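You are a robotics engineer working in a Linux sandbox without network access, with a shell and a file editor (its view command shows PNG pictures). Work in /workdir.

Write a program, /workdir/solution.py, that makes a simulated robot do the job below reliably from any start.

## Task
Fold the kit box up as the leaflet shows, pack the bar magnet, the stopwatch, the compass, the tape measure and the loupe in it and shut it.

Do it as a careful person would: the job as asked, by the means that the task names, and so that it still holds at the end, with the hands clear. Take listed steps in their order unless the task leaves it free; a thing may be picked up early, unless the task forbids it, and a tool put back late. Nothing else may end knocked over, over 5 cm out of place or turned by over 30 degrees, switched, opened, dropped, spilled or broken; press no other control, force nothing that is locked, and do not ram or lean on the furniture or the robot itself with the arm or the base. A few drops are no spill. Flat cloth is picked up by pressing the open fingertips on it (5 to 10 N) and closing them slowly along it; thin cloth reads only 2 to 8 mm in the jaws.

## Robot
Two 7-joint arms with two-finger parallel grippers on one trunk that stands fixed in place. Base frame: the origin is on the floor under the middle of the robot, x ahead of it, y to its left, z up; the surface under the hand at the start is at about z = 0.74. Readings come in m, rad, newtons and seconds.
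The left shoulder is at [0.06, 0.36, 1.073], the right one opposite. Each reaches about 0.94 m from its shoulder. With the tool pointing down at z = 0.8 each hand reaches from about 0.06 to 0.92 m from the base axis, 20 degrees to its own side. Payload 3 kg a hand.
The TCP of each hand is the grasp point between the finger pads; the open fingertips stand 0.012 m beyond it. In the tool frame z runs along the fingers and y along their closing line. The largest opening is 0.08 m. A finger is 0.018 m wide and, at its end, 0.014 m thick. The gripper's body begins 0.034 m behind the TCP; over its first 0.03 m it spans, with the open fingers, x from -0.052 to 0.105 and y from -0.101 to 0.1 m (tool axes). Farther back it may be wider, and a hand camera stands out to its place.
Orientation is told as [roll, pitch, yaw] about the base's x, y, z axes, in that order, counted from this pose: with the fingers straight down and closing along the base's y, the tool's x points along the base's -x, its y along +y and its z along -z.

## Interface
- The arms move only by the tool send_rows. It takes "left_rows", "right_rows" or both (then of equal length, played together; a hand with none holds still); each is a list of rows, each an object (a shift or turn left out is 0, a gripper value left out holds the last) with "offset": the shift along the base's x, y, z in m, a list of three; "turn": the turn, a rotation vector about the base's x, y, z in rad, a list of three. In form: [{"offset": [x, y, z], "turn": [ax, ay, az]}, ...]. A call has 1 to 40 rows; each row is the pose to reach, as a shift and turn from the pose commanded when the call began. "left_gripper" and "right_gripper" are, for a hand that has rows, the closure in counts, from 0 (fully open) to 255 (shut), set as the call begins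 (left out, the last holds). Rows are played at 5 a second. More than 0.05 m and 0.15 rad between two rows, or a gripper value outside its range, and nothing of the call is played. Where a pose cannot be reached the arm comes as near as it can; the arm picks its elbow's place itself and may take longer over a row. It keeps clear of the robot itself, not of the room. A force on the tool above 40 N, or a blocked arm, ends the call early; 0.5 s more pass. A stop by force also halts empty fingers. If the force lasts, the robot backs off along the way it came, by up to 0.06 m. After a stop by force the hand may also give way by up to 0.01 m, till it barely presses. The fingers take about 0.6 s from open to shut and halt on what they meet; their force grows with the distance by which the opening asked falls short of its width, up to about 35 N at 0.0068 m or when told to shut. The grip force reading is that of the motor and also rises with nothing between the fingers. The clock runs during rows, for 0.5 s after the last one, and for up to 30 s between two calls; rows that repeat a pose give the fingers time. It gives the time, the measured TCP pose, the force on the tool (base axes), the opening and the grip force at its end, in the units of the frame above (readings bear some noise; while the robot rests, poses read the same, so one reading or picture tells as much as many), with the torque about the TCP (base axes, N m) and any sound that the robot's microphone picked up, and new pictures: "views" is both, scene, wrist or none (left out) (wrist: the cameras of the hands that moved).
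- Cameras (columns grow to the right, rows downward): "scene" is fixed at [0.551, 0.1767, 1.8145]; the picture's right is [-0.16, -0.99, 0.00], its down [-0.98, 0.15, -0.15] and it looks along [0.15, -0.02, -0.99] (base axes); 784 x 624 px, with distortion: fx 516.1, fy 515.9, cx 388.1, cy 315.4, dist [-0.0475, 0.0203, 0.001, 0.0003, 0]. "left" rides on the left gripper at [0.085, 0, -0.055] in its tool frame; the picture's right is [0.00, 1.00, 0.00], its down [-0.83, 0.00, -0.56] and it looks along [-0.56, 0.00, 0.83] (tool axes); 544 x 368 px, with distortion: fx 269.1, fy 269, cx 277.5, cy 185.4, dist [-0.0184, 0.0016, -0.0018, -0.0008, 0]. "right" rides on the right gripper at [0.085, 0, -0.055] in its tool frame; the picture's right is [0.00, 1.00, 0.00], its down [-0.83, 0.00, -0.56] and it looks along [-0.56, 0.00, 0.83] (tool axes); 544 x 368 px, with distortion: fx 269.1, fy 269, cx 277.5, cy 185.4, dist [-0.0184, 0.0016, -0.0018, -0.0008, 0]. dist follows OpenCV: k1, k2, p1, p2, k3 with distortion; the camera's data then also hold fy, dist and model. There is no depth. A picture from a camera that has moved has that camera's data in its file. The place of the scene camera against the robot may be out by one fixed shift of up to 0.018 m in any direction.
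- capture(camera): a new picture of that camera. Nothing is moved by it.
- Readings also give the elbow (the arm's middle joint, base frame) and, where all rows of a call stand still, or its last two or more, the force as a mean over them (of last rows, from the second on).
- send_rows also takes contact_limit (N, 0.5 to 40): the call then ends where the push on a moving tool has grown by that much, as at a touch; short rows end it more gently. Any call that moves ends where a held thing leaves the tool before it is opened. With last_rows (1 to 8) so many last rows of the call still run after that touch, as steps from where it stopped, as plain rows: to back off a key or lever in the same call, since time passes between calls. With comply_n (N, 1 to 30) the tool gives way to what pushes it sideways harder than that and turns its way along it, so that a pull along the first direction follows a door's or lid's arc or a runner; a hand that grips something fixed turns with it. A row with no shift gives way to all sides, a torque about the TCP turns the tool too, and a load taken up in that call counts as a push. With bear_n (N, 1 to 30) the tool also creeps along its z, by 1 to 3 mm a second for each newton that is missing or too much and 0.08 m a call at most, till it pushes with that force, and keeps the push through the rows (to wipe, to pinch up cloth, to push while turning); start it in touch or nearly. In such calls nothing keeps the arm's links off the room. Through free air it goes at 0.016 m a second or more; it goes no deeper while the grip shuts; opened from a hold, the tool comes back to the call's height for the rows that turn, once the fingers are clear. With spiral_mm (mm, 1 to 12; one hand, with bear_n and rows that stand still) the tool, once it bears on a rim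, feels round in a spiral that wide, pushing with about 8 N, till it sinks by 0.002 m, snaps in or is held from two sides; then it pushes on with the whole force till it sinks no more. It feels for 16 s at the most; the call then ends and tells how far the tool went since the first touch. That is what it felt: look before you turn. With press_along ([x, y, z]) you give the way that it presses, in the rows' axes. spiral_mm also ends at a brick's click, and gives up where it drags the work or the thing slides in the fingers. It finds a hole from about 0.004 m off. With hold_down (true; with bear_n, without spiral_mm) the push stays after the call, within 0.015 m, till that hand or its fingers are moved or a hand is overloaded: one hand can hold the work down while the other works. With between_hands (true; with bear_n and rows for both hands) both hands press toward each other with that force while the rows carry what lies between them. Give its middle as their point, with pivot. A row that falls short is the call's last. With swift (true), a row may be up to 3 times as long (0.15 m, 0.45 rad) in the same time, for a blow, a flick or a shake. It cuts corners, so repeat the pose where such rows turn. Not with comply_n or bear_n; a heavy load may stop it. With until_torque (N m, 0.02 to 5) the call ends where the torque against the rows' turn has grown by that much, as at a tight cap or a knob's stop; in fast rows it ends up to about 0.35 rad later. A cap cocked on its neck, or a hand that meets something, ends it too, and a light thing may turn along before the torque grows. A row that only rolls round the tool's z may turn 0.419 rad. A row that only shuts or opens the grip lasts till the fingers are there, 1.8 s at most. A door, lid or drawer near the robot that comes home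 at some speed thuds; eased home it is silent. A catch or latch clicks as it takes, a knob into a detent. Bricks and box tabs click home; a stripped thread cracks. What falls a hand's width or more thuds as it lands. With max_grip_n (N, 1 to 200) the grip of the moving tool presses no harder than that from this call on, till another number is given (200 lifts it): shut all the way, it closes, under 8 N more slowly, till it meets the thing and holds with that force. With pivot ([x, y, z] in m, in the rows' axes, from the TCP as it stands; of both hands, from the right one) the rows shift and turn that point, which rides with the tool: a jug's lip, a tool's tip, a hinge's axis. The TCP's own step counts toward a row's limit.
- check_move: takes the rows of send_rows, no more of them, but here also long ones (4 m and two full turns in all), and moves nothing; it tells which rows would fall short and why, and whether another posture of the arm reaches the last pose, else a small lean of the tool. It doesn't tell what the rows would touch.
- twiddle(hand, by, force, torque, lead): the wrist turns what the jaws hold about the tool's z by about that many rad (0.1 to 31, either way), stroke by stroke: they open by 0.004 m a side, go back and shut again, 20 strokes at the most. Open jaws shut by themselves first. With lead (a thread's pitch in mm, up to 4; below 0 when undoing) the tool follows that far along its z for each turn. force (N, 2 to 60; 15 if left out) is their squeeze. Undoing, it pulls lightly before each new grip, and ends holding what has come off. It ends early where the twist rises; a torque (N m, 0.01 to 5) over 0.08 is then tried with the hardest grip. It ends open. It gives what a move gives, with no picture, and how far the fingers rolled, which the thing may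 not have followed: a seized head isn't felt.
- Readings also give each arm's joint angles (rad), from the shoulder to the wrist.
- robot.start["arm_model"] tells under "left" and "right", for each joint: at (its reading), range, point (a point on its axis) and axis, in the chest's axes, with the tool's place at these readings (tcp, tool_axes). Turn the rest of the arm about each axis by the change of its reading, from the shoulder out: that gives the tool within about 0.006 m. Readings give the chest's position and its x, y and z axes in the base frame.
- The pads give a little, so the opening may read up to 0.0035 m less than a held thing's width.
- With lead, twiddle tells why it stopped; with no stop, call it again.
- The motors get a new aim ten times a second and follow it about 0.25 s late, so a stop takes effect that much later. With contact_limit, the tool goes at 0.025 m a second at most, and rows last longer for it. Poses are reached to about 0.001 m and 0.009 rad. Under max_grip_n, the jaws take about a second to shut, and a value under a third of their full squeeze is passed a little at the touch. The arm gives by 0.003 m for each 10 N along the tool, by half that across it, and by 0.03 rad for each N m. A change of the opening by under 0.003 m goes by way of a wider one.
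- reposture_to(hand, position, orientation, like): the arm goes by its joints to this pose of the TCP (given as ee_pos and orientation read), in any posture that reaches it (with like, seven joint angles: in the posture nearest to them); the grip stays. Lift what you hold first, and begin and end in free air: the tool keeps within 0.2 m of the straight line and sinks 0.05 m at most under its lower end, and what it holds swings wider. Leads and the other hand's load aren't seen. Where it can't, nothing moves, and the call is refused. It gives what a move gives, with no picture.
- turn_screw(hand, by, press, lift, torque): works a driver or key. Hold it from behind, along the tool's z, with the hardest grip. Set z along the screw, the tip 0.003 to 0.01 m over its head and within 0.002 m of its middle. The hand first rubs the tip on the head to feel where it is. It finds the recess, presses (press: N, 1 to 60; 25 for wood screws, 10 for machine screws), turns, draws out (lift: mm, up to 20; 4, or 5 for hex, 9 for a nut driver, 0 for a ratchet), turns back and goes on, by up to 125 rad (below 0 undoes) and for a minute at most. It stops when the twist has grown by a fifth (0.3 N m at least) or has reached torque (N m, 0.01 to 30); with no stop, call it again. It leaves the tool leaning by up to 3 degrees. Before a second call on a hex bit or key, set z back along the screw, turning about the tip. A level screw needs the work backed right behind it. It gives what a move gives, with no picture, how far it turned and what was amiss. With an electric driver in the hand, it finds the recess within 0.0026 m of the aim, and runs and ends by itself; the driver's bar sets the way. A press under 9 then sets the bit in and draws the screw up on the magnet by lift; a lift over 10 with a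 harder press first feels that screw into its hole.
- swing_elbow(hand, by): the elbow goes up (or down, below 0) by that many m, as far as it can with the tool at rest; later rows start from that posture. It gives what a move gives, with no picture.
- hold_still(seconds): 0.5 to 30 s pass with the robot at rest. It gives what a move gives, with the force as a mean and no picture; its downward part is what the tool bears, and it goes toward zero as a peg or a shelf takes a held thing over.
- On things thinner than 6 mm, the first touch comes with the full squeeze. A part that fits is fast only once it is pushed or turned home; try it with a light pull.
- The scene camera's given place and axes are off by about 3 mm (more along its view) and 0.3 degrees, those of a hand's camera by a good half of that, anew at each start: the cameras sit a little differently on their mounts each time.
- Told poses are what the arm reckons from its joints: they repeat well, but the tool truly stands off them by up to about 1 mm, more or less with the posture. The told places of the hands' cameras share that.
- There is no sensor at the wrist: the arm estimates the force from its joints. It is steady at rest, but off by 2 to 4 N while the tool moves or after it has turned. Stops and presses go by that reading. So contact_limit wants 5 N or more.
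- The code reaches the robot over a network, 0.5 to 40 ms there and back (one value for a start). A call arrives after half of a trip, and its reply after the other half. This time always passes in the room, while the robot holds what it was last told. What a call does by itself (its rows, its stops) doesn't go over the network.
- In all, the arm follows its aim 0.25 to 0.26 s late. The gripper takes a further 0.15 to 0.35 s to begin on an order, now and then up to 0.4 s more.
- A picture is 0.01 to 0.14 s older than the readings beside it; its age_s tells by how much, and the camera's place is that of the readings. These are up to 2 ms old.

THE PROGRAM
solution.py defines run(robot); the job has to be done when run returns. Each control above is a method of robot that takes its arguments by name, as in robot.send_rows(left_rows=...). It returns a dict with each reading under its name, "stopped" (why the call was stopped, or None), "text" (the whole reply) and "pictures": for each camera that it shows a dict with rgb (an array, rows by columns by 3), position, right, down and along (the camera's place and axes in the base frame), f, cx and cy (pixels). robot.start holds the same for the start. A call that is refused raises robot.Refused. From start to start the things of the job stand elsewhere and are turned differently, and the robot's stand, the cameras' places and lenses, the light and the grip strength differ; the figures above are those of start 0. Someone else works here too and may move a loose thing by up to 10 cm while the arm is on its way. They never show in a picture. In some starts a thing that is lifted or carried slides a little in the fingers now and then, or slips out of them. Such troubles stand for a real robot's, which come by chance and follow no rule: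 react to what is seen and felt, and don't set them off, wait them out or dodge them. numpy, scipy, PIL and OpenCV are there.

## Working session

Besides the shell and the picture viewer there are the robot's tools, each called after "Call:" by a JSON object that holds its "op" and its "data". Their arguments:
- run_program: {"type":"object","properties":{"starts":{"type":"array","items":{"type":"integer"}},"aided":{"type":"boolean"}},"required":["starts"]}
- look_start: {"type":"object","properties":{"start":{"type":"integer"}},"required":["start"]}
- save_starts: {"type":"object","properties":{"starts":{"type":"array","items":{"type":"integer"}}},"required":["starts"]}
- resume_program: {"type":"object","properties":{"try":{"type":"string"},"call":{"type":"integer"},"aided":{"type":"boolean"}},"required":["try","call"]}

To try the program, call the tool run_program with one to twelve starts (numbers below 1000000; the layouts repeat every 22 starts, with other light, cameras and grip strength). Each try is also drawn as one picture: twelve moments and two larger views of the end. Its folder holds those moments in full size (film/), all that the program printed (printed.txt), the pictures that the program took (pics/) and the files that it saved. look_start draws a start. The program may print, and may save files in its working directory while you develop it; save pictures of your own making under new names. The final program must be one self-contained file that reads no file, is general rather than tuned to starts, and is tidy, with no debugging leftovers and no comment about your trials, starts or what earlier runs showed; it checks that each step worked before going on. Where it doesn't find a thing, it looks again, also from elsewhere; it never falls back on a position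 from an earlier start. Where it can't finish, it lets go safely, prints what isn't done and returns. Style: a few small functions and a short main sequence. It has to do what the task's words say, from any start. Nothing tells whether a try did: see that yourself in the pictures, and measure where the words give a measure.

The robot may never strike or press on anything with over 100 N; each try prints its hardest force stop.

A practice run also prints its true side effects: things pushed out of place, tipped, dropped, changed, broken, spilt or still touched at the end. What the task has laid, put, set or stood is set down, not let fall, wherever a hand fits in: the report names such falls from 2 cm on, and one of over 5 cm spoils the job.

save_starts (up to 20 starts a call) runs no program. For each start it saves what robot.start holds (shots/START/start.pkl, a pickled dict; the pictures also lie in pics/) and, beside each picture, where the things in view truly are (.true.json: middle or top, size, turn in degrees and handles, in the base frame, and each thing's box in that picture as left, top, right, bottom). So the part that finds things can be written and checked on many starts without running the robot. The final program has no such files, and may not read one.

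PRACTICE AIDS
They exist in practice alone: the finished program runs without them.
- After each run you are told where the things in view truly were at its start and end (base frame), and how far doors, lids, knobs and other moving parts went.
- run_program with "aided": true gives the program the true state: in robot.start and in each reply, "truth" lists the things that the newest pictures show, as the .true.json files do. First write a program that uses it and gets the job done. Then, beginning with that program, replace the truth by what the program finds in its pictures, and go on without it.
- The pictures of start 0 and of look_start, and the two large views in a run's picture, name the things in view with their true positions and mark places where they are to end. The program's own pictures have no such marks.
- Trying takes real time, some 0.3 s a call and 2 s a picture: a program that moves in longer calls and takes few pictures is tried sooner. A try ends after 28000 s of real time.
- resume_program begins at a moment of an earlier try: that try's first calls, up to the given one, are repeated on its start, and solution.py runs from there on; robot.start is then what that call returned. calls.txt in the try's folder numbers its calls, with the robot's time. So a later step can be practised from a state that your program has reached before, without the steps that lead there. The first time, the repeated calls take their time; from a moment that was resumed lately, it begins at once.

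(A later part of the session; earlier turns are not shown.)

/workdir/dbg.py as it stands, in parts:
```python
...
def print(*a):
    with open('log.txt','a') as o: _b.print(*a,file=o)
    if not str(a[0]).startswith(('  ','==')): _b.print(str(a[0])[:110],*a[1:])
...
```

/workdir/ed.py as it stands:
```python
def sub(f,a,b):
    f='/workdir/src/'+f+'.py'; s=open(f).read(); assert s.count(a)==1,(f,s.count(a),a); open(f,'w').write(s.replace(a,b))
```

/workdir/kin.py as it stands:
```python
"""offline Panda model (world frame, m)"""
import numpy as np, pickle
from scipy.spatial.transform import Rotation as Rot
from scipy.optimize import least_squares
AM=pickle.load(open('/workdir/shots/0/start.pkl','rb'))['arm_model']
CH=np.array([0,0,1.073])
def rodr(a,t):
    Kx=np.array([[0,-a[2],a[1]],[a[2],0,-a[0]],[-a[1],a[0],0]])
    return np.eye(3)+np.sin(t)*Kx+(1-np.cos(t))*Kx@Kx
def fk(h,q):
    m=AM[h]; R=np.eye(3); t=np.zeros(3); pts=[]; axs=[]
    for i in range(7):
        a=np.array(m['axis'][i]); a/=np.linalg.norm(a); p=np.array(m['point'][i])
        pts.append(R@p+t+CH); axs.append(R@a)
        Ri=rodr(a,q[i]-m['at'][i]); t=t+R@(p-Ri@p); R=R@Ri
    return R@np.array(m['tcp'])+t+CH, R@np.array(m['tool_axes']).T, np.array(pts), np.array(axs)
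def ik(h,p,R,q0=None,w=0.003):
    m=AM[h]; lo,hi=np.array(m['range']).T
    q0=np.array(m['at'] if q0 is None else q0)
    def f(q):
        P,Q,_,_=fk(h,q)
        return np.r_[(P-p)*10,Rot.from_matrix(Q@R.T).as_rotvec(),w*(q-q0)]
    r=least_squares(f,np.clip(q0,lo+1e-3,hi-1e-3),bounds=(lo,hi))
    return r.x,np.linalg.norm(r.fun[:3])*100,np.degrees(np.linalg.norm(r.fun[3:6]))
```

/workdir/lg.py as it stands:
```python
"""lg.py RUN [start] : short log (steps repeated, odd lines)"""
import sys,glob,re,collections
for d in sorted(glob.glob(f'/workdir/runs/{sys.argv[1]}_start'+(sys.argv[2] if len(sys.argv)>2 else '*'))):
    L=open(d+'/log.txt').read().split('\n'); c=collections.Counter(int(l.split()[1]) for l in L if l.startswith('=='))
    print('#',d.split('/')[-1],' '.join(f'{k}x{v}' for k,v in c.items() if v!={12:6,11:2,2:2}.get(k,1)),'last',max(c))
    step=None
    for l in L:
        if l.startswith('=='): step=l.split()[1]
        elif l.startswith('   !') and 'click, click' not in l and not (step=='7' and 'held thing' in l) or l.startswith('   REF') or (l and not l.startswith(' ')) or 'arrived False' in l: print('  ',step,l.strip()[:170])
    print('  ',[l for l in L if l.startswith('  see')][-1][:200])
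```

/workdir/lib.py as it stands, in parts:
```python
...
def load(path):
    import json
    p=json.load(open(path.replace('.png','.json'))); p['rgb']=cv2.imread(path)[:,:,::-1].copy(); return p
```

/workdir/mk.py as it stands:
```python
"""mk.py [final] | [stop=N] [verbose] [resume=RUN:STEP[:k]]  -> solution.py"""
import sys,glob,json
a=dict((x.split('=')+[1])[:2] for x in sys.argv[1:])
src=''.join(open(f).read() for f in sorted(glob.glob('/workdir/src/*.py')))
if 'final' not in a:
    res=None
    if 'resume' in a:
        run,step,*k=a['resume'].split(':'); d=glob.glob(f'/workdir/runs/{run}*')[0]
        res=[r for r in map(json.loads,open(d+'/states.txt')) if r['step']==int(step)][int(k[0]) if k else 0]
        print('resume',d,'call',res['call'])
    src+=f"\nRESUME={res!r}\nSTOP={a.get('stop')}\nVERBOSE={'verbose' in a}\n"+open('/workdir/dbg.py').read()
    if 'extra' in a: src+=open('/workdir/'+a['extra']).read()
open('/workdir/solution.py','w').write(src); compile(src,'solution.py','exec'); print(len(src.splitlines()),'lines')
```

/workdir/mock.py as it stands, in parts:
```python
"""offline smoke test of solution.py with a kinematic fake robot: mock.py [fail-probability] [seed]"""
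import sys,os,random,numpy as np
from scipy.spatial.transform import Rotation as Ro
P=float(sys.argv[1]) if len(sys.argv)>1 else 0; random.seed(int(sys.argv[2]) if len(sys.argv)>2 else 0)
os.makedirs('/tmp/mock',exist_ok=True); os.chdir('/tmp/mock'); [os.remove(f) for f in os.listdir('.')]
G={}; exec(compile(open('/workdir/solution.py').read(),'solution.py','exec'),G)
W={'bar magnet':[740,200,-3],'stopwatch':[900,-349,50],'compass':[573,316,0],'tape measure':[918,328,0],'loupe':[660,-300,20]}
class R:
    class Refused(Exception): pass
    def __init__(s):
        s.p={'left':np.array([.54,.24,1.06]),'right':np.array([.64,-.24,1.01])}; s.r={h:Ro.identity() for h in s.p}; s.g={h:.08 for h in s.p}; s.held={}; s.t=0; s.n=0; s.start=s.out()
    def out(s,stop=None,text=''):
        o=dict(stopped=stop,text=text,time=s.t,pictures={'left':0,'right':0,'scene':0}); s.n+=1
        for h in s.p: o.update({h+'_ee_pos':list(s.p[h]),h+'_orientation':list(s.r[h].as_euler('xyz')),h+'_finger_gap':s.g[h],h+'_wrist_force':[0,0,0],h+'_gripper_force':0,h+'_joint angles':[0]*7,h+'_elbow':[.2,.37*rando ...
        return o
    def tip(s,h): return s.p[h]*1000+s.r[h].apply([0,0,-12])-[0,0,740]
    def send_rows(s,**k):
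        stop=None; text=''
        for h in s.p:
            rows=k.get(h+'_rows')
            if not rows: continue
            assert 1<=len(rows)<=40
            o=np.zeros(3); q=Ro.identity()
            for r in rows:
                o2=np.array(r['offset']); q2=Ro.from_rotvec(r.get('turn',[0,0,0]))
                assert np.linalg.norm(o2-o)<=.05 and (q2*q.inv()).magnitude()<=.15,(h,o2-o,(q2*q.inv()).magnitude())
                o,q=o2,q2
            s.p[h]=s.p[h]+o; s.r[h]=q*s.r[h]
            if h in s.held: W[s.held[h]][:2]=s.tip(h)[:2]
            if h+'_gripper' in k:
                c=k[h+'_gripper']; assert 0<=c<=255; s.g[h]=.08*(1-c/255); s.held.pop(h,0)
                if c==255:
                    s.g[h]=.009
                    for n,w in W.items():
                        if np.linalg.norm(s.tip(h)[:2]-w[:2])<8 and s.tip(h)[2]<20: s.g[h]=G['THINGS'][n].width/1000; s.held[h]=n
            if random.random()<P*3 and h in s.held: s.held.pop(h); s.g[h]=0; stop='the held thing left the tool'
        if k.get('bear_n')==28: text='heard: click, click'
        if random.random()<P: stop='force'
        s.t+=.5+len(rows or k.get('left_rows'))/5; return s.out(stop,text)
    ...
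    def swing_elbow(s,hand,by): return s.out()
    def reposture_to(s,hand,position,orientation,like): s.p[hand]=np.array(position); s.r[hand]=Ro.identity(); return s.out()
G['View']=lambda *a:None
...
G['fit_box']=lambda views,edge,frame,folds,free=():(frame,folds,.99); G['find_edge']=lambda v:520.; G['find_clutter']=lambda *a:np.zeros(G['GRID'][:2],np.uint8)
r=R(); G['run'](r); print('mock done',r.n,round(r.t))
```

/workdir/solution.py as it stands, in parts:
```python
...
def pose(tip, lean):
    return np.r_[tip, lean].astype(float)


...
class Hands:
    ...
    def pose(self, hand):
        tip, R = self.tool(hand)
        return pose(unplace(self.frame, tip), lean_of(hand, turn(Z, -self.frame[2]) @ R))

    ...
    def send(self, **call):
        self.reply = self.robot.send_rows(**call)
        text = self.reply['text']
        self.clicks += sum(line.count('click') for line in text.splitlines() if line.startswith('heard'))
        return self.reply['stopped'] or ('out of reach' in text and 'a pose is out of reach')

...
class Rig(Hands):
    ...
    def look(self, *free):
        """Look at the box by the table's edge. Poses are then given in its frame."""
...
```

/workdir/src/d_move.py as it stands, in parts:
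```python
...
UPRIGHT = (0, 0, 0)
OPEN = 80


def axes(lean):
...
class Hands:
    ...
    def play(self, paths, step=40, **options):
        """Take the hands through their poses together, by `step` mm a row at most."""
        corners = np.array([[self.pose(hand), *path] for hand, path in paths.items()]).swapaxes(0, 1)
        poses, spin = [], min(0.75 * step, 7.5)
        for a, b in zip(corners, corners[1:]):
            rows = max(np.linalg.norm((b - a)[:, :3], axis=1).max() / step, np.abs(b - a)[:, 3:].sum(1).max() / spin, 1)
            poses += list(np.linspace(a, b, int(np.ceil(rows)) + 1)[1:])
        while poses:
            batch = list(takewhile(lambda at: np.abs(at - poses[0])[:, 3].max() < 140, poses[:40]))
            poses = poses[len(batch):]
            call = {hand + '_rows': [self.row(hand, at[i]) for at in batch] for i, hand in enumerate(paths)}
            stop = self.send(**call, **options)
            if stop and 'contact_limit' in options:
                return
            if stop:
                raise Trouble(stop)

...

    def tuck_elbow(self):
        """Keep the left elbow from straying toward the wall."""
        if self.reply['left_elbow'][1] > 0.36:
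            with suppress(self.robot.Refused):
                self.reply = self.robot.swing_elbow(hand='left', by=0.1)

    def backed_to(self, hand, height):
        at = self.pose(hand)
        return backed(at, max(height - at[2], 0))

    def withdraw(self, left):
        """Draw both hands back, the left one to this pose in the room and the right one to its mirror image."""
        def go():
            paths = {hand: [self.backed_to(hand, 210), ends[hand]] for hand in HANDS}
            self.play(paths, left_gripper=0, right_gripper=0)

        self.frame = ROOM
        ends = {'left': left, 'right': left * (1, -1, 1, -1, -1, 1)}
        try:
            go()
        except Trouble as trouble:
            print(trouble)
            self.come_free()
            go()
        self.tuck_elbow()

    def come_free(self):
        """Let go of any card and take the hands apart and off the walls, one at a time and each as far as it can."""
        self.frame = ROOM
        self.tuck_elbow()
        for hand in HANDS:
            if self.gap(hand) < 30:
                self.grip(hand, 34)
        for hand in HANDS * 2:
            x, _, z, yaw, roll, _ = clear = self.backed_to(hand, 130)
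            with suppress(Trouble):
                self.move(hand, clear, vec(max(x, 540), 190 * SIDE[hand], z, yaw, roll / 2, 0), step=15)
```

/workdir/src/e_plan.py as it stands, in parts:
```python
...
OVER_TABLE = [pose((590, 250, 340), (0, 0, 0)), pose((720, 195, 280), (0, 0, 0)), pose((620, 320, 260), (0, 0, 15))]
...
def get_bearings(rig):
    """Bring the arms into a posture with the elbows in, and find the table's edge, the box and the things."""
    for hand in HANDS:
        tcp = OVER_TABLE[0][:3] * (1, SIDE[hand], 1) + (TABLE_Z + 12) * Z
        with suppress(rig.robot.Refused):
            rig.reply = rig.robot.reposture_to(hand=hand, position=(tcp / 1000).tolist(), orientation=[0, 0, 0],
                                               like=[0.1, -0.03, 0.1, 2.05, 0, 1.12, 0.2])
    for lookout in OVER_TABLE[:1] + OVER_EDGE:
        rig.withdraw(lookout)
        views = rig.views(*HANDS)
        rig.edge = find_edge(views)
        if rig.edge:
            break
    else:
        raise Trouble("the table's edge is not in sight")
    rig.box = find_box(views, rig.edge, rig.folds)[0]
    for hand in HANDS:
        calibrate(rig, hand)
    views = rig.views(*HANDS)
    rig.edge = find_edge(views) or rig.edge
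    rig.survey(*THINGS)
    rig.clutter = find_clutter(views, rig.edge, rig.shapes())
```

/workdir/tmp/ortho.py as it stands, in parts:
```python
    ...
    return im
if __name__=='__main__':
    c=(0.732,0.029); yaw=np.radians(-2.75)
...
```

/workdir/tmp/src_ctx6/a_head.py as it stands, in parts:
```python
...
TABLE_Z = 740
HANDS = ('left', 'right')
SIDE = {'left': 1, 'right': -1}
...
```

```bash
cd /workdir; python3 lg.py 051 | cut -c1-250; grep -h "   check" runs/051*/log.txt | cut -c1-160 | head; grep -B9 -A2 "out of reach, appr\|passed its limit at 40 N (the readings are from after the stop); the commanded pose is now the measured one'" runs/051_start123/log.txt | cut -c1-140 | head -50;  grep -B8 "compass missed" runs/051_start127/log.txt | cut -c1-170
```

```text
# 051_start122 2x3 12x7 last 14
   4 ! 100 swing_elbow ['left hand out of reach, approached as far as the arm can: row 1']
   5 ! 128 swing_elbow ['left hand out of reach, approached as far as the arm can: row 1']
   6 ! 156 swing_elbow ['left hand out of reach, approached as far as the arm can: row 1']
   14 The box is folded, packed and shut.
   14 END t 910.7 0.3202
     see 448 elb 0.25 fit 0.99 box [629.5  41.5   0.5] err [0.5 0.5 0.5] tilt 0 bac=93 lid=87 | true NFE=90 FFE=90 NBE=90 fro=89 top=89 inn=90 bac=88 lid=92 NW=92 fla=87
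# 051_start123 2x3 12x10 last 14
   4 ! 100 swing_elbow ['left hand out of reach, approached as far as the arm can: row 1']
   5 ! 128 swing_elbow ['left hand out of reach, approached as far as the arm can: row 1']
   6 ! 156 swing_elbow ['left hand out of reach, approached as far as the arm can: row 1']
   12 ! 308 send_rows ['right hand out of reach, approached as far as the arm can: row 1 (row 1: joint 1, 3, 7 at its end (1 is at the shoulder); short by 0.012 m and 0.017 rad
   12 a pose is out of reach
   12 ! 310 send_rows ['right hand out of reach, approached as far as the arm can: row 4 (row 4: joint 1 at its end (1 is at the shoulder); short by 0.005 m and 0.035 rad)']
   12 ! 312 send_rows ['right hand out of reach, approached as far as the arm can: row 2 (row 2: joint 1 at its end (1 is at the shoulder); short by 0.012 m and 0.087 rad)']
   12 ! 320 send_rows ['right hand out of reach, approached as far as the arm can: row 8 (row 8: joint 1, 3, 7 at its end (1 is at the shoulder); short by 0.009 m and 0.105 rad
   12 a pose is out of reach
   12 ! 322 send_rows ['right hand out of reach, approached as far as the arm can: row 6 (row 6: joint 1 at its end (1 is at the shoulder); short by 0.015 m and 0.087 rad)']
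   12 ! 324 send_rows ['right hand out of reach, approached as far as the arm can: row 2 (row 2: joint 1 at its end (1 is at the shoulder); short by 0.013 m and 0.087 rad)']
   12 ! 392 send_rows ['stopped in row 7 (left hand): the force on the tool passed its limit at 40 N (the readings are from after the stop); the commanded pose is now the measu
   12 stopped in row 7 (left hand): the force on the tool passed its limit at 40 N (the readings are from after the stop); the commanded pose is now the measured one
   14 The box is folded, packed and shut.
   14 END t 965.3 0.341
     see 483 elb 0.27 fit 0.99 box [629.   40.7   0.4] err [ 0.  -0.3  0.4] tilt 0 bac=88 lid=92 | true NFE=90 FFE=90 fro=89 top=89 inn=90 bac=88 lid=92 NW=92 fla=87
# 051_start125 12x9 last 14
   4 ! 90 swing_elbow ['left hand out of reach, approached as far as the arm can: row 1']
   12 the stopwatch is no longer where it was
   14 The box is folded, packed and shut.
   14 END t 930.1 0.341
     see 456 elb 0.27 fit 0.99 box [629.2  41.7   1. ] err [0.2 0.7 0. ] tilt 0 bac=94 lid=84 | true NFE=90 FFE=90 fro=89 top=89 inn=90 bac=88 lid=92 NW=93 fla=87
# 051_start127 1x2 2x3 12x7 last 14
   1 the grip on the compass missed
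   4 ! 118 swing_elbow ['left hand out of reach, approached as far as the arm can: row 1']
   5 ! 146 swing_elbow ['left hand out of reach, approached as far as the arm can: row 1']
   6 ! 174 swing_elbow ['left hand out of reach, approached as far as the arm can: row 1']
   14 The box is folded, packed and shut.
   14 END t 922.0 0.314
     see 452 elb 0.25 fit 0.99 box [626.8  40.6   0.8] err [-1.2  0.6 -0.2] tilt 0 bac=88 lid=92 | true NS=89 NFE=90 FFE=90 NBE=90 fro=89 top=89 inn=90 bac=88 lid=92 NW=92 fla=87
     91 r [570.4 -57.6  15.7] F[-6.4 -4.1 22.5] g79.9
     92 l [435.8  88.5  68.3] F[ 0.9 -0.1  1.1] g79.9
     93 l [457.9  76.7   6.4] F[1.  0.4 1.7] g79.9
     94 l [548.5  78.7  51.2] F[-3.6 -0.6 19.7] g79.5
     96 l [487.8  80.6  82.8] F[ 0.7 -0.1  1.4] g79.9
     97 l [489.1 121.1 143.9] F[0.8 0.  0.1] g79.9
     98 r [571.9 -59.   23.9] F[ 2.1 -0.9 -0.8] g79.9
     99 l [599.1 195.3 253.7] F[-0.1  0.7 -0.6] g79.9 | r [ 599.  -194.6  254. ] F[ 1.2 -2.  -0.7] g79.9
   swing 100 [0.2611, 0.3601, 1.33]
   ! 100 swing_elbow ['left hand out of reach, approached as far as the arm can: row 1']
  see 103 elb 0.36 fit 0.96 box [570.6  44.   -0.3] err [ 1.6  2.  -0.3] tilt 0 NS=100 | true NFE=-15 FFE=-12 FBE=-12
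== 5 fold the front ears in (call 103, t=187) emax 0.378
--
     119 l [585.4 126.2  30.8] F[-0.2  1.5  1.4] g55.1
     120 l [655.6 175.5  35.8] F[ 0.4 -0.8  1.1] g55.5
     121 l [648.4  94.9  35.7] F[0.4 0.9 1.9] g55.5
     122 l [648.4  94.7  35.7] F[ 2.6  0.  -0.2] g17.4
     124 l [648.4  95.1  35.8] F[0.3 0.5 1.2] g56.2
     125 l [654.7 137.4 112. ] F[ 1.  -0.2 -0.5] g56.2
     126 r [571.5 -57.8  22.7] F[ 0.   0.2 -4.5] g79.9
     127 l [599.3 195.2 253.7] F[-0.2  0.8  0.1] g79.9 | r [ 599.6 -194.6  254.4] F[-1.5  0.5 -1.9] g79.9
   swing 128 [0.26, 0.357, 1.3309]
   ! 128 swing_elbow ['left hand out of reach, approached as far as the arm can: row 1']
  see 131 elb 0.36 fit 0.97 box [571.8  44.6  -0.2] err [ 0.8  1.6 -0.2] tilt 0 NFE=90 FFE=90 | true NFE=90 FFE=91 FBE=-12
== 6 fold the back ears in (call 131, t=255) emax 0.420
--
     147 r [586.1 -38.2  30.4] F[ 1.9 -1.8 -2.2] g55.5
     148 r [655.5 -87.1  34.6] F[ 0.9  0.  -1.9] g55.5
     149 r [649.6  -6.9  36. ] F[ 0.7 -2.2 -1.9] g55.5
     150 r [651.2  -8.   36.5] F[ 2.2 -2.3 -1.9] g9.6
     152 r [649.9  -6.9  36.2] F[-0.5 -1.6 -1. ] g55.9
     153 r [655.1 -50.4 111.7] F[ 0.6 -0.6 -3.4] g55.9
     154 l [572.3 213.4  24.8] F[ 0.8  0.6 -2.7] g79.9
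     155 l [599.3 194.6 254.2] F[ 0.  -0.1 -3.3] g79.9 | r [ 598.4 -194.9  254.4] F[ 0.1 -1.1 -3.7] g79.9
   swing 156 [0.256, 0.3449, 1.3339]
   ! 156 swing_elbow ['left hand out of reach, approached as far as the arm can: row 1']
  see 159 elb 0.34 fit 0.98 box [570.9  45.3  -0.7] err [ 0.9  1.3 -0.7] tilt 0 NBE=90 FBE=79 | true NFE=90 FFE=91 FBE=90
== 7 fold the front wall over the ears (call 159, t=326) emax 0.400
--
     298 l [583.5   5.7  24. ] F[-0.9 -0.6 -1.2] g17.8
     299 l [583.4   5.8  24.1] F[-0.2 -1.1 -0.6] g24.8
     300 l [583.3   5.7  93.8] F[ 0.4 -0.9 -1.2] g24.8
== 12 pack the five things (call 300, t=631) emax 0.375
     301 l [589.9 249.9 352.4] F[-0.2 -0.7 -0.7] g79.5 | r [ 590.1 -249.9  352.4] F[ 0.4  1.8 -0.7] g79.5
  see 304 elb 0.35 fit 0.99 box [629.6  40.6   0.1] err [ 0.6 -0.4  0.1] tilt 0  | true 
  things 304 bar (584,4) e1,-3 stop(923,-278) e-3,-5 comp(658,292) e1,0 tape(841,271) e4,-1 loup(802,-294) e-2,0
     306 r [ 834.1 -271.9  275.6] F[ 3.1 -0.8  1. ] g79.5
     307 r [ 915.6 -278.3  250.3] F[ 1.3 -0.5 -1.5] g79.5
   ! 308 send_rows ['right hand out of reach, approached as far as the arm can: row 1 (row 1: joint 1, 3, 7 at its end (1 is at the shoulder
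     308 r [ 916.9 -278.8  228.8] F[ 2.1 -0.8 -0.1] g79.5
  things 34 bar (771,315) e-0,-0 stop(823,-349) e-6,-1 comp(577,262) e0,1 tape(858,279) e3,1 loup(743,-380) e-0,-1
     36 l [576.3 261.7 251.9] F[ 0.7 -1.9 -0.1] g80.0
     37 l [577.1 261.4  87.1] F[-0.3 -0.9 -1.3] g80.0
  things 39 comp(577,260) e0,-1
     41 l [577.5 259.5  40.9] F[ 0.3 -1.  -1.5] g63.0
     42 l [578.  260.6  16.7] F[-0.4  0.5  1.8] g63.0
     43 l [577.9 260.4  16.7] F[-1.   0.4  1.8] g0.0
     44 l [577.9 260.4  16.7] F[-1.   0.1  1.7] g62.8
the grip on the compass missed
```

```bash
cd /workdir; grep -A12 "compass missed" runs/051_start127/log.txt | grep things | head -2; cat > tj.py <<'E'
import json,sys,glob,numpy as np
np.set_printoptions(precision=2,suppress=True,linewidth=200)
d=glob.glob(f'/workdir/runs/{sys.argv[1]}*')[0]; h=sys.argv[2]; a,b=int(sys.argv[3]),int(sys.argv[4]); last=None
for l in open(d+'/trace.txt'):
    o=json.loads(l); q=np.array(o[h+'_joint angles'])
    if a<=o['n']<=b and (last is None or np.abs(q-last).max()>0.06) and (len(sys.argv)<6 or o[h+'_ee_pos'][2]>0.98 and abs(o[h+'_ee_pos'][0]-.595)<.008):
        print(o['n'],(np.array(o[h+'_ee_pos'])*1000-(0,0,740)).round().astype(int),np.degrees(o[h+'_orientation']).round().astype(int),q,'ey %.3f'%o[h+'_elbow'][1]); last=q
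E
python3 tj.py 051_start123 left 0 500 home; echo; python3 tj.py 051_start123 right 0 500 home; echo;  python3 tj.py 051_start123 left 88 135
```

```text
  things 52 bar (771,316) e-0,1 stop(823,-349) e-6,-1 comp(669,279) e1,0 tape(855,280) e0,2 loup(743,-380) e-0,-1
1 [590 251 352] [0 0 0] [ 0.11 -0.04  0.1   2.06  0.    1.12  0.2 ] ey 0.345
15 [590 249 353] [0 0 0] [-0.14 -0.04  0.34  2.05  0.02  1.12  0.2 ] ey 0.342
35 [599 196 254] [ 0 25  0] [-0.06  0.4   0.36  1.71 -0.01  1.47  0.31] ey 0.342
99 [599 195 254] [ 0 25 -1] [-0.35  0.48  0.72  1.71 -0.15  1.49  0.41] ey 0.378
100 [599 195 254] [ 0 25 -1] [-0.22  0.43  0.56  1.71 -0.08  1.48  0.36] ey 0.360
127 [599 195 254] [ 0 25  0] [-0.33  0.47  0.69  1.71 -0.14  1.48  0.41] ey 0.375
128 [599 195 254] [ 0 25  0] [-0.19  0.43  0.53  1.71 -0.07  1.47  0.36] ey 0.357
155 [599 195 254] [ 0 25  0] [-0.27  0.45  0.61  1.71 -0.11  1.48  0.39] ey 0.366
156 [599 195 254] [ 0 25  0] [-0.09  0.4   0.4   1.71 -0.02  1.47  0.32] ey 0.345
197 [599 195 254] [ 0 25  0] [ 0.31  0.38 -0.06  1.71  0.13  1.47  0.21] ey 0.306
220 [599 194 253] [ 0 25  0] [0.22 0.38 0.05 1.72 0.09 1.47 0.24] ey 0.314
265 [599 195 254] [ 0 25  0] [0.15 0.38 0.12 1.71 0.07 1.47 0.26] ey 0.321
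283 [590 251 353] [0 0 0] [ 0.1  -0.03  0.1   2.05  0.01  1.12  0.19] ey 0.345
301 [590 250 352] [0 0 0] [ 0.29 -0.04 -0.08  2.06  0.    1.12  0.21] ey 0.347
309 [591 190 353] [0 0 0] [ 0.34  0.02 -0.02  1.99 -0.    1.14  0.31] ey 0.333
313 [590 233 352] [0 0 0] [ 0.29 -0.02 -0.06  2.04  0.    1.12  0.24] ey 0.343
321 [590 190 352] [1 0 0] [ 0.33  0.01 -0.02  2.   -0.01  1.13  0.31] ey 0.333
325 [590 235 352] [0 0 0] [ 0.29 -0.03 -0.06  2.05  0.    1.12  0.23] ey 0.343
381 [590 251 352] [0 0 0] [ 0.57 -0.04 -0.36  2.05 -0.01  1.13  0.21] ey 0.349
415 [590 250 351] [0 0 1] [ 0.44 -0.04 -0.24  2.06 -0.01  1.12  0.22] ey 0.348
437 [600 194 253] [ 0 25  0] [ 0.47  0.39 -0.25  1.71  0.19  1.49  0.17] ey 0.289
454 [599 195 254] [ 0 25  0] [ 0.41  0.38 -0.17  1.72  0.16  1.48  0.18] ey 0.296
480 [599 195 254] [ 0 25  0] [ 0.62  0.41 -0.41  1.7   0.25  1.5   0.13] ey 0.274

2 [ 590 -250  352] [0 0 0] [ 0.17 -0.04  0.04  2.06  0.    1.12  0.2 ] ey -0.345
23 [ 590 -250  352] [0 0 0] [-0.19 -0.04  0.39  2.06  0.02  1.11  0.2 ] ey -0.341
35 [ 599 -195  254] [ 0 25  0] [-0.09  0.4   0.41  1.72 -0.03  1.47  0.33] ey -0.345
55 [ 599 -196  254] [ 0 25  0] [-0.02  0.39  0.31  1.72  0.01  1.47  0.3 ] ey -0.338
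84 [ 600 -195  254] [ 0 25  0] [ 0.27  0.38 -0.01  1.71  0.11  1.48  0.22] ey -0.310
155 [ 598 -195  254] [ 0 25  0] [-0.03  0.39  0.34  1.72 -0.    1.47  0.31] ey -0.339
197 [ 599 -195  254] [ 0 25  0] [-0.25  0.44  0.59  1.71 -0.1   1.48  0.38] ey -0.364
220 [ 599 -195  254] [ 0 25  0] [-1.95 -0.76  1.93  1.67  0.68  1.68 -0.17] ey -0.166
240 [ 599 -196  254] [ 0 25  0] [-1.92 -0.85  1.85  1.66  0.74  1.74 -0.22] ey -0.149
265 [ 600 -196  255] [ 0 25  0] [-2.23 -0.5   2.36  1.69  0.39  1.55  0.01] ey -0.235
283 [ 590 -250  352] [0 0 0] [-1.98  0.05  2.2   2.05 -0.05  1.13  0.24] ey -0.357
314 [ 590 -249  353] [0 0 0] [-1.51 -0.85  1.36  1.99  0.84  1.44 -0.39] ey -0.129
326 [ 590 -249  352] [0 0 0] [-1.53 -0.92  1.35  1.98  0.9   1.5  -0.42] ey -0.117
363 [ 590 -250  351] [0 0 0] [-1.45 -0.66  1.41  2.01  0.67  1.32 -0.28] ey -0.169
394 [ 590 -190  352] [0 0 0] [-1.42 -0.68  1.46  1.96  0.7   1.35 -0.18] ey -0.158
397 [ 590 -251  352] [0 0 0] [-1.45 -0.66  1.41  2.01  0.67  1.32 -0.28] ey -0.169
433 [ 590 -250  352] [0 0 0] [-1.41 -0.55  1.42  2.03  0.57  1.26 -0.2 ] ey -0.195
437 [ 600 -195  254] [ 0 25  0] [-1.97 -0.73  1.98  1.67  0.64  1.66 -0.15] ey -0.174
454 [ 599 -195  254] [ 0 25  0] [-2.24 -0.49  2.38  1.7   0.38  1.54  0.03] ey -0.238
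480 [ 599 -195  254] [ 0 25  0] [-2.01 -0.67  2.05  1.68  0.58  1.62 -0.11] ey -0.187

88 [600 194 254] [ 0 25  0] [-0.05  0.4   0.36  1.71 -0.01  1.48  0.31] ey 0.340
92 [436  88  68] [ 20  -9 -93] [ 0.4   0.37  0.05  2.39 -1.99  0.01  0.83] ey 0.282
93 [458  77   6] [ 20 -10 -93] [ 0.27  0.6   0.2   2.22 -2.2   0.1   1.  ] ey 0.280
94 [548  79  51] [ 19  -9 -93] [ 0.3   0.56  0.06  2.22 -1.2  -0.02 -0.05] ey 0.284
96 [488  81  83] [ 21  -9 -93] [ 0.65  0.4  -0.25  2.38 -1.38 -0.11  0.23] ey 0.258
97 [489 121 144] [ 10 -10 -91] [-0.32  0.17  0.78  2.58 -0.18  0.21 -0.98] ey 0.341
99 [599 195 254] [ 0 25 -1] [-0.35  0.48  0.72  1.71 -0.15  1.49  0.41] ey 0.378
100 [599 195 254] [ 0 25 -1] [-0.22  0.43  0.56  1.71 -0.08  1.48  0.36] ey 0.360
108 [477 170 111] [ 18  -8 -93] [ 0.21  0.2   0.03  2.65 -0.94 -0.07 -0.41] ey 0.328
109 [476 171  39] [ 18  -8 -93] [ 0.89  0.55 -0.64  2.54 -1.03 -0.4  -0.17] ey 0.218
110 [557 127  30] [  0  -8 -90] [-0.32  0.71  0.65  2.18 -0.7   0.43 -0.72] ey 0.392
111 [488 176  36] [  0  -8 -90] [-0.43  0.55  0.65  2.46 -0.74  0.28 -0.71] ey 0.406
112 [493  96  36] [  0  -8 -91] [-0.24  0.61  0.64  2.33 -0.72  0.33 -0.59] ey 0.367
116 [486 139 111] [  0  -8 -91] [-0.62  0.41  0.99  2.48 -0.5   0.43 -0.81] ey 0.401
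117 [666 170 111] [-19  -8 -88] [-0.39  0.89  0.8   1.6  -0.4   1.17 -1.06] ey 0.411
118 [666 169  40] [-18  -7 -88] [-0.34  1.01  0.73  1.57 -0.47  1.07 -1.05] ey 0.409
119 [585 126  31] [  0  -8 -90] [-0.33  0.77  0.67  2.09 -0.72  0.48 -0.74] ey 0.399
120 [656 176  36] [  0  -8 -90] [-0.4   0.86  0.68  1.89 -0.66  0.61 -0.93] ey 0.420
121 [648  95  36] [  0  -8 -90] [-0.23  0.89  0.67  1.82 -0.65  0.62 -0.81] ey 0.377
125 [655 137 112] [  0  -8 -90] [-0.41  0.74  0.79  1.9  -0.56  0.72 -0.91] ey 0.408
127 [599 195 254] [ 0 25  0] [-0.33  0.47  0.69  1.71 -0.14  1.48  0.41] ey 0.375
128 [599 195 254] [ 0 25  0] [-0.19  0.43  0.53  1.71 -0.07  1.47  0.36] ey 0.357
132 [572 210 122] [  0 -10 -91] [-0.51  0.4   0.74  2.31 -0.19  0.5  -1.24] ey 0.399
133 [572 210  22] [  0 -10 -90] [-0.32  0.64  0.5   2.25 -0.37  0.32 -1.12] ey 0.399
```

```bash
cd /workdir
cat > iksim.py <<'E'
from kin import *
def jac(h,q):
    P,Q,pts,axs=fk(h,q); return P,Q,np.r_[np.cross(axs,P-pts).T,axs.T],pts[3]
def track(h,q,p,R,n=4,lam=0.02,rw=1.0,k=0.0,qr=None,it=3):
    """go to pose in n substeps; returns q, max |elbow y|"""
    lo,hi=np.array(AM[h]['range']).T; P0,Q0,_,_=jac(h,q); d=Rot.from_matrix(R@Q0.T).as_rotvec(); em=0
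    W=np.array([1,1,1,rw,rw,rw])
    for s in range(1,n+1):
        pt=P0+(p-P0)*s/n; Rt=Rot.from_rotvec(d*s/n).as_matrix()@Q0
        for _ in range(it):
            P,Q,J,el=jac(h,q); e=np.r_[pt-P,Rot.from_matrix(Rt@Q.T).as_rotvec()]*W; J=J*W[:,None]
            Ji=J.T@np.linalg.inv(J@J.T+lam**2*np.eye(6)); dq=Ji@e
            if k: dq+=k*(np.eye(7)-Ji@J)@(qr-q)
            q=np.clip(q+np.clip(dq,-.3,.3),lo,hi)
        em=max(em,abs(el[1]))
    return q,em
def rows(h,q,rs,**kw):
    P0,Q0,_,_=jac(h,q); em=0
    for r in rs:
        q,e=track(h,q,P0+r['offset'],Rot.from_rotvec(r.get('turn',[0,0,0])).as_matrix()@Q0,**kw); em=max(em,e)
    return q,em
if __name__=='__main__':
    import json
    np.set_printoptions(precision=2,suppress=True,linewidth=200)
    T=[json.loads(l) for l in open('/workdir/runs/051_start123/trace.txt')]
    C=[(h,a,b) for a,b in zip(T,T[1:]) for h in ('left','right') if b['k']=='send_rows' and h+'_rows' in b['kw'] and 'contact_limit' not in b['kw'] and 'bear_n' not in b['kw'] and b['n']<300 and np.abs(np.subtract(a[h+'_joint angles'],b[h+'_joint angles'])).max()>0.3]
    print(len(C))
    for kw in (dict(n=1,lam=.01),dict(n=2,lam=.003),dict(n=2,lam=.01),dict(n=2,lam=.03,it=8),dict(n=2,lam=.01,rw=.3)):
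        E=[]
        for h,a,b in C:
            q,_=rows(h,np.array(a[h+'_joint angles']),b['kw'][h+'_rows'],**kw); E.append(np.abs(q-b[h+'_joint angles']).max())
        E=np.array(E); print(kw,np.percentile(E,[50,75,90,97,100]),[C[i][2]['n'] for i in np.argsort(-E)[:6]])
E
time python3 iksim.py
```

```text
78
{'n': 1, 'lam': 0.01} [0.01 0.02 0.05 0.09 0.11] [94, 96, 92, 265, 99, 256]
{'n': 2, 'lam': 0.003} [0.01 0.02 0.04 0.1  0.11] [94, 97, 96, 265, 92, 16]
{'n': 2, 'lam': 0.01} [0.01 0.02 0.04 0.1  0.11] [96, 94, 97, 265, 109, 92]
{'n': 2, 'lam': 0.03, 'it': 8} [0.01 0.02 0.04 0.11 0.13] [96, 94, 109, 97, 265, 16]
{'n': 2, 'lam': 0.01, 'rw': 0.3} [0.01 0.02 0.04 0.09 0.12] [96, 94, 97, 109, 265, 16]
real	0m10.057s
user	0m10.191s
sys	0m0.040s
```

```bash
cd /workdir; python3 - <<'E'
from ed import sub
s=open('src/d_move.py').read()
a=s.index('    def tuck_elbow'); b=s.index('    def backed_to')
s=s[:a]+'''    def straighten(self, hand):
        """The arm's posture drifts as it works: bring it back, with the elbow up and clear of the wall."""
        joints = self.reply[hand + '_joint angles']
        if abs(joints[0] - joints[2] - POSTURE[0] + POSTURE[2]) > 0.15:
            with suppress(self.robot.Refused):
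                self.reply = self.robot.reposture_to(hand=hand, position=self.reply[hand + '_ee_pos'],
                                                     orientation=self.reply[hand + '_orientation'], like=POSTURE)

'''+s[b:]
open('src/d_move.py','w').write(s)
sub('d_move',"""            go()
        self.tuck_elbow()
""","""            go()
        for hand in HANDS:
            self.straighten(hand)
""")
sub('d_move',"""        self.tuck_elbow()
        for hand in HANDS:
            if self.gap""","""        if self.reply['left_elbow'][1] > 0.36:
            with suppress(self.robot.Refused):
                self.reply = self.robot.swing_elbow(hand='left', by=0.1)
        for hand in HANDS:
            if self.gap""")
sub('d_move',"OPEN = 80\n","OPEN = 80\nPOSTURE = [0.2, 0.2, 0.0, 1.9, 0.05, 1.3, 0.2]\n")
sub('e_plan','''    """Bring the arms into a posture with the elbows in, and find the table's edge, the box and the things."""
    for hand in HANDS:
        tcp = OVER_TABLE[0][:3] * (1, SIDE[hand], 1) + (TABLE_Z + 12) * Z
        with suppress(rig.robot.Refused):
            rig.reply = rig.robot.reposture_to(hand=hand, position=(tcp / 1000).tolist(), orientation=[0, 0, 0],
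                                               like=[0.1, -0.03, 0.1, 2.05, 0, 1.12, 0.2])
''','''    """Find the table's edge, the box and the things."""
''')
s=open('mock.py').read()
s=s.replace("import sys,os,random,numpy as np\n","import sys,os,random,numpy as np\nsys.path.insert(0,'/workdir'); import iksim\n")
s=s.replace("s.start=s.out()","s.q={h:iksim.ik(h,s.p[h],D)[0] for h in s.p}; s.em=0; s.lim=9; s.start=s.out()")
s=s.replace("class R:","D=np.diag([-1.,1,-1])\nW.update(eval(os.environ.get('W','{}'))); G['POSTURE']=eval(os.environ.get('POSTURE','0')) or G['POSTURE']\nclass R:")
s=s.replace("h+'_joint angles':[0]*7,h+'_elbow':[.2,.37*random.random()+.01,1.3]","h+'_joint angles':list(s.q[h]),h+'_elbow':list(iksim.fk(h,s.q[h])[2][3])")
s=s.replace("            s.p[h]=s.p[h]+o;","""            for r in rows:
                s.q[h],e=iksim.track(h,s.q[h],s.p[h]+r['offset'],Ro.from_rotvec(r.get('turn',[0,0,0])).as_matrix()@s.r[h].as_matrix()@D,n=1,lam=.01)
                lo,hi=np.array(iksim.AM[h]['range']).T; m=np.minimum(s.q[h]-lo,hi-s.q[h])
                st=REC.setdefault(STEP[0],dict(e=0,m=9)); 
                if h=='left' and e>st['e']: st.update(e=e,at=np.round((s.p[h]+r['offset'])*1000-(0,0,740)))
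                if m.min()<st['m']: st.update(m=m.min(),j=f'{h[0]}{m.argmin()+1}')
            s.p[h]=s.p[h]+o;""")
s=s.replace("s.p[hand]=np.array(position); s.r[hand]=Ro.identity(); return s.out()","q=iksim.ik(hand,np.array(position),Ro.from_euler('xyz',orientation).as_matrix()@D,like,w=0.01)[0]; st=REC.setdefault(STEP[0],dict(e=0,m=9)); st['re']=st.get('re','')+f' {hand[0]}{np.abs(q-s.q[hand]).max():.1f}'; s.q[hand]=q; return s.out()")
s=s.replace("r=R(); G['run'](r);","""REC={}; STEP=[0]
def tag(i,f):
    def g(rig): STEP[0]=i; return f(rig)
    return g
G['STEPS']=[(w,tag(i,f),*n) for i,(w,f,*n) in enumerate(G['STEPS'])]
r=R(); G['run'](r)
if os.environ.get('V'):
    for k,v in REC.items(): print(k,f"ey {v['e']:.3f} at {v.get('at')} margin {v['m']:.2f} {v.get('j')} re{v.get('re','')[:60]}")
print('emax %.3f'%max(v['e'] for v in REC.values()),end=' ');""")
open('mock.py','w').write(s)
E
python3 mk.py verbose; V=1 python3 mock.py; V=1 POSTURE="[0.4,.2,-.2,1.9,.1,1.3,.2]" python3 mock.py; python3 - <<'E'
import pickle,numpy as np
for s in range(22):
    o=pickle.load(open(f'/workdir/shots/{s}/start.pkl','rb')); 
    if s%4==0: print(s,np.round(o['left_ee_pos'],2),np.round(o['left_joint angles'],1),np.round(o['left_elbow'],2),np.round(o['right_ee_pos'],2),np.round(o['right_joint angles'],1))
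E
```

```text
1320 lines
The box is folded, packed and shut.
END t 843.800000000001 0.3732971277020213
0 ey 0.347 at [714. 181. 264.] margin 0.68 l7 re l0.1 r0.1 l0.3 r0.3
1 ey 0.346 at [590. 250. 352.] margin 0.70 l2 re
2 ey 0.346 at [590. 250. 352.] margin 0.78 r2 re r0.2
3 ey 0.326 at [654. 130. 219.] margin 0.58 r6 re r0.4
4 ey 0.321 at [540. 157. 211.] margin 0.00 l6 re l2.9
5 ey 0.371 at [613. 174.  39.] margin 0.26 l6 re l0.3
6 ey 0.345 at [562. 242. 219.] margin 0.34 r6 re l0.1 r0.4
7 ey 0.340 at [602. 261. 142.] margin 0.46 l4 re l0.4 r0.2
8 ey 0.319 at [649.  89. 220.] margin 0.34 r4 re r0.5
9 ey 0.322 at [599. 195. 254.] margin 0.59 l6 re l0.1 r0.1
10 ey 0.317 at [599. 195. 254.] margin 0.00 r7 re r0.5
11 ey 0.318 at [599. 195. 254.] margin 0.82 l2 re
12 ey 0.370 at [758. 347. 206.] margin 0.41 l2 re l0.1 r0.1 l0.4 r0.4
13 ey 0.345 at [590. 250. 352.] margin 0.35 r4 re l0.1 r0.2
14 ey 0.373 at [630. 184.  95.] margin 0.94 r4 re l0.3
emax 0.373 mock done 494 844
The box is folded, packed and shut.
END t 843.800000000001 0.3454391243475994
0 ey 0.347 at [590. 250. 352.] margin 0.73 l7 re l0.3 r0.3 l0.3 r0.3
1 ey 0.348 at [590. 250. 352.] margin 0.71 l2 re
2 ey 0.348 at [590. 250. 352.] margin 0.77 r2 re r0.3
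3 ey 0.304 at [654. 130. 219.] margin 0.59 r6 re r0.4
4 ey 0.372 at [592. 191. 252.] margin 0.12 l6 re l0.8
5 ey 0.338 at [621. 175.  39.] margin 0.26 l6 re l0.3
6 ey 0.341 at [562. 242. 219.] margin 0.35 r6 re l0.1 r0.4
7 ey 0.338 at [491. 228. 158.] margin 0.46 l4 re l0.4 r0.1
8 ey 0.302 at [614. 164. 244.] margin 0.34 r4 re r0.5
9 ey 0.304 at [599. 195. 254.] margin 0.71 l7 re l0.1 r0.1
10 ey 0.300 at [599. 195. 254.] margin 0.00 r7 re r0.6
11 ey 0.301 at [599. 195. 254.] margin 0.84 l2 re
12 ey 0.353 at [573. 316. 252.] margin 0.40 l2 re l0.2 r0.2 r0.1 l0.4 r0.3
13 ey 0.348 at [590. 250. 352.] margin 0.34 r4 re r0.1
14 ey 0.345 at [630. 184.  95.] margin 0.95 r4 re l0.2
emax 0.372 mock done 494 844
0 [0.54 0.24 1.06] [ 0.1 -0.1  0.1  2.2  0.   1.   0.2] [0.1  0.35 1.4 ] [ 0.64 -0.25  1.01] [ 0.1  0.2  0.1  2.  -0.   1.   0.2]
4 [0.58 0.32 1.06] [ 0.  -0.1  0.   2.2  0.   1.   0.1] [0.12 0.35 1.4 ] [ 0.53 -0.18  1.01] [ 0.3 -0.   0.1  2.3  0.   0.9  0.4]
8 [0.53 0.22 1.  ] [ 0.2 -0.1  0.1  2.4  0.   0.9  0.3] [0.11 0.34 1.4 ] [ 0.55 -0.14  0.97] [ 0.3  0.1  0.1  2.2 -0.   0.8  0.4]
12 [0.5  0.31 1.06] [ 0.  -0.3  0.1  2.4  0.   1.   0.1] [0.04 0.36 1.4 ] [ 0.59 -0.16  1.  ] [ 0.3  0.1  0.1  2.1 -0.   0.9  0.4]
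16 [0.63 0.25 1.03] [ 0.1  0.2  0.1  2.  -0.   1.   0.2] [0.19 0.34 1.37] [ 0.62 -0.16  1.01] [ 0.3  0.2  0.1  2.  -0.   1.   0.3]
20 [0.56 0.25 0.97] [ 0.1  0.   0.1  2.3 -0.   0.8  0.2] [0.15 0.34 1.39] [ 0.53 -0.2   1.03] [ 0.2 -0.1  0.1  2.3  0.   1.   0.3]
```

```bash
cd /workdir; cat > stepsim.py <<'E'
"""stepsim: run single steps of solution.py (final build) on the IK mock"""
import sys,os; sys.argv=sys.argv[:1]
src=open('/workdir/mock.py').read(); exec(src[:src.index("REC={}")]); REC={}; STEP=[0]
np.set_printoptions(precision=2,suppress=True,linewidth=200)
def sim(f,like,box=(562,40,0),folds={},show=None,look=True):
    REC.clear(); r=R(); rig=G['Rig'](r); rig.edge=520.; rig.box=np.array(box,float); rig.folds=dict(folds); G['POSTURE']=like
    rig.clutter=np.zeros(G['GRID'][:2],np.uint8)
    rig.look()
    for h in r.q: r.reposture_to(h,r.p[h],r.r[h].as_euler('xyz'),like)
    rig.reply=r.out(); REC.clear(); send=r.send_rows; sv=[9]; q5=[0]
    def spy(**k):
        o=send(**k)
        for h in r.q:
            if h+'_rows' in k:
                s=np.linalg.svd(iksim.jac(h,r.q[h])[2])[1][-1]; sv[0]=min(sv[0],s); q5[0]=max(q5[0],abs(r.q[h][4]))
                if h==show: print('  ',rig.pose(h).round().astype(int),r.q[h],'ey %.3f sv %.3f'%(o[h+'_elbow'][1],s))
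        return o
    r.send_rows=spy; f(rig)
    if look: rig.look()
    v=REC[0]; return f"ey {v['e']:.3f} margin {v['m']:.2f} {v['j']} sv {sv[0]:.3f} q5 {q5[0]:.1f} re{v.get('re','')}"
def like(b): return [0.1+b,.2,0.1-b,1.9,b/2,1.3,.2]
E
python3 mk.py final; cat > /tmp/a.py <<'E'
exec(open('/workdir/stepsim.py').read())
print(sim(G['fold_near_side'],like(.1),show='left'))
for b in (-.2,-.1,0,.1,.2,.3,.4): print(b,sim(G['fold_near_side'],like(b)),'|',sim(G['fold_near_wing_and_flap'],like(b)))
print(sim(G['fold_near_wing_and_flap'],like(.1),show='right'))
E
python3 /tmp/a.py
```

```text
1228 lines
   [ 32 155 243   0   0  25] [ 1.43  0.6  -0.96  2.54 -1.16 -0.45  0.26] ey 0.155 sv 0.078
   [-127   44   57  -90  -10  -20] [ 1.34  0.85 -0.85  2.41 -1.   -0.57  0.23] ey 0.108 sv 0.114
   [-105   32   -4  -90  -10  -20] [ 1.04  0.81 -0.76  2.01 -1.64 -0.48  0.73] ey 0.156 sv 0.064
   [-11  35  33 -90 -10 -20] [ 1.18  0.56 -0.81  2.26 -1.71 -0.37  0.73] ey 0.183 sv 0.045
   [-76  35  77 -90 -10 -20] [ 1.24  0.6  -1.01  2.08 -2.13 -0.58  1.14] ey 0.179 sv 0.133
   [486 115 137 -90 -10 -10] [ 0.81  1.43 -2.86  0.42 -1.95 -0.58  2.08] ey 0.158 sv 0.014
ey 0.319 margin 0.00 l6 sv 0.014 q5 2.1 re l2.9
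-0.2 ey 0.340 margin 0.00 l6 sv 0.014 q5 2.2 re l3.2 | ey 0.345 margin 0.00 r6 sv 0.038 q5 0.9 re r2.2
-0.1 ey 0.331 margin 0.00 l6 sv 0.014 q5 2.3 re l3.1 | ey 0.335 margin 0.00 r6 sv 0.064 q5 1.0 re r2.0
0 ey 0.324 margin 0.00 l6 sv 0.014 q5 2.3 re l3.0 | ey 0.326 margin 0.00 r7 sv 0.067 q5 2.3 re r0.4
0.1 ey 0.319 margin 0.00 l6 sv 0.014 q5 2.1 re l2.9 | ey 0.317 margin 0.00 r7 sv 0.070 q5 2.3 re r0.5
0.2 ey 0.391 margin 0.06 l6 sv 0.033 q5 1.3 re l0.9 | ey 0.308 margin 0.00 r7 sv 0.078 q5 2.3 re r0.6
0.3 ey 0.368 margin 0.13 l6 sv 0.046 q5 1.0 re l0.8 | ey 0.299 margin 0.00 r7 sv 0.079 q5 2.3 re r0.6
0.4 ey 0.353 margin 0.16 l6 sv 0.068 q5 0.8 re l0.8 | ey 0.290 margin 0.03 r7 sv 0.086 q5 2.3 re r0.6
   [  32 -235  243    0    0   25] [-0.07  0.66  0.27  1.66  0.15  1.18 -1.43] ey -0.355 sv 0.155
   [  90 -246  118   90   14   22] [-0.07  0.65  0.28  1.66  0.15  1.19 -1.42] ey -0.355 sv 0.155
   [  90 -246  120   90   14   22] [-0.37  0.32  0.68  2.56  2.19  0.16 -3.57] ey -0.370 sv 0.070
   [-111 -274   53   90   24  -20] [ 0.04  0.49  0.3   2.4   2.34  0.24 -3.65] ey -0.328 sv 0.116
   [ -91 -247   -2   90   24  -20] [-0.1   0.51  0.43  2.28  1.89  0.13 -3.27] ey -0.347 sv 0.080
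   [ -15 -254   29   90   24  -20] [-0.12  0.3   0.48  2.48  1.95  0.17 -3.25] ey -0.341 sv 0.077
   [ -69 -254   68   90   24  -20] [-0.27  0.05  0.49  2.63  1.06  0.4  -2.37] ey -0.346 sv 0.142
   [ -69 -294  128   90   24  -10] [-0.27  0.07  0.49  2.63  1.09  0.38 -2.4 ] ey -0.348 sv 0.136
   [ -69 -294  120   90   24  -10] [-0.37  0.28  0.38  2.63  0.92  0.4  -2.45] ey -0.390 sv 0.150
   [-108 -366   38   90   24    0] [-0.37  0.52  0.46  2.54  1.06  0.23 -2.58] ey -0.406 sv 0.119
   [-108 -340  -21   90   24    0] [-0.25  0.38  0.52  2.58  1.07  0.25 -2.38] ey -0.366 sv 0.117
   [-108 -271   23   90   24    0] [-0.32  0.26  0.44  2.64  0.96  0.38 -2.39] ey -0.375 sv 0.143
   [-108 -329   47   90   24    0] [-0.38  0.04  0.36  2.68  0.8   0.59 -2.29] ey -0.365 sv 0.186
   [ 454 -329  107   90   24    0] [-0.17  0.42  0.5   1.71 -0.06  1.47  0.35] ey -0.354 sv 0.154
ey 0.317 margin 0.00 r7 sv 0.070 q5 2.3 re r0.5
```

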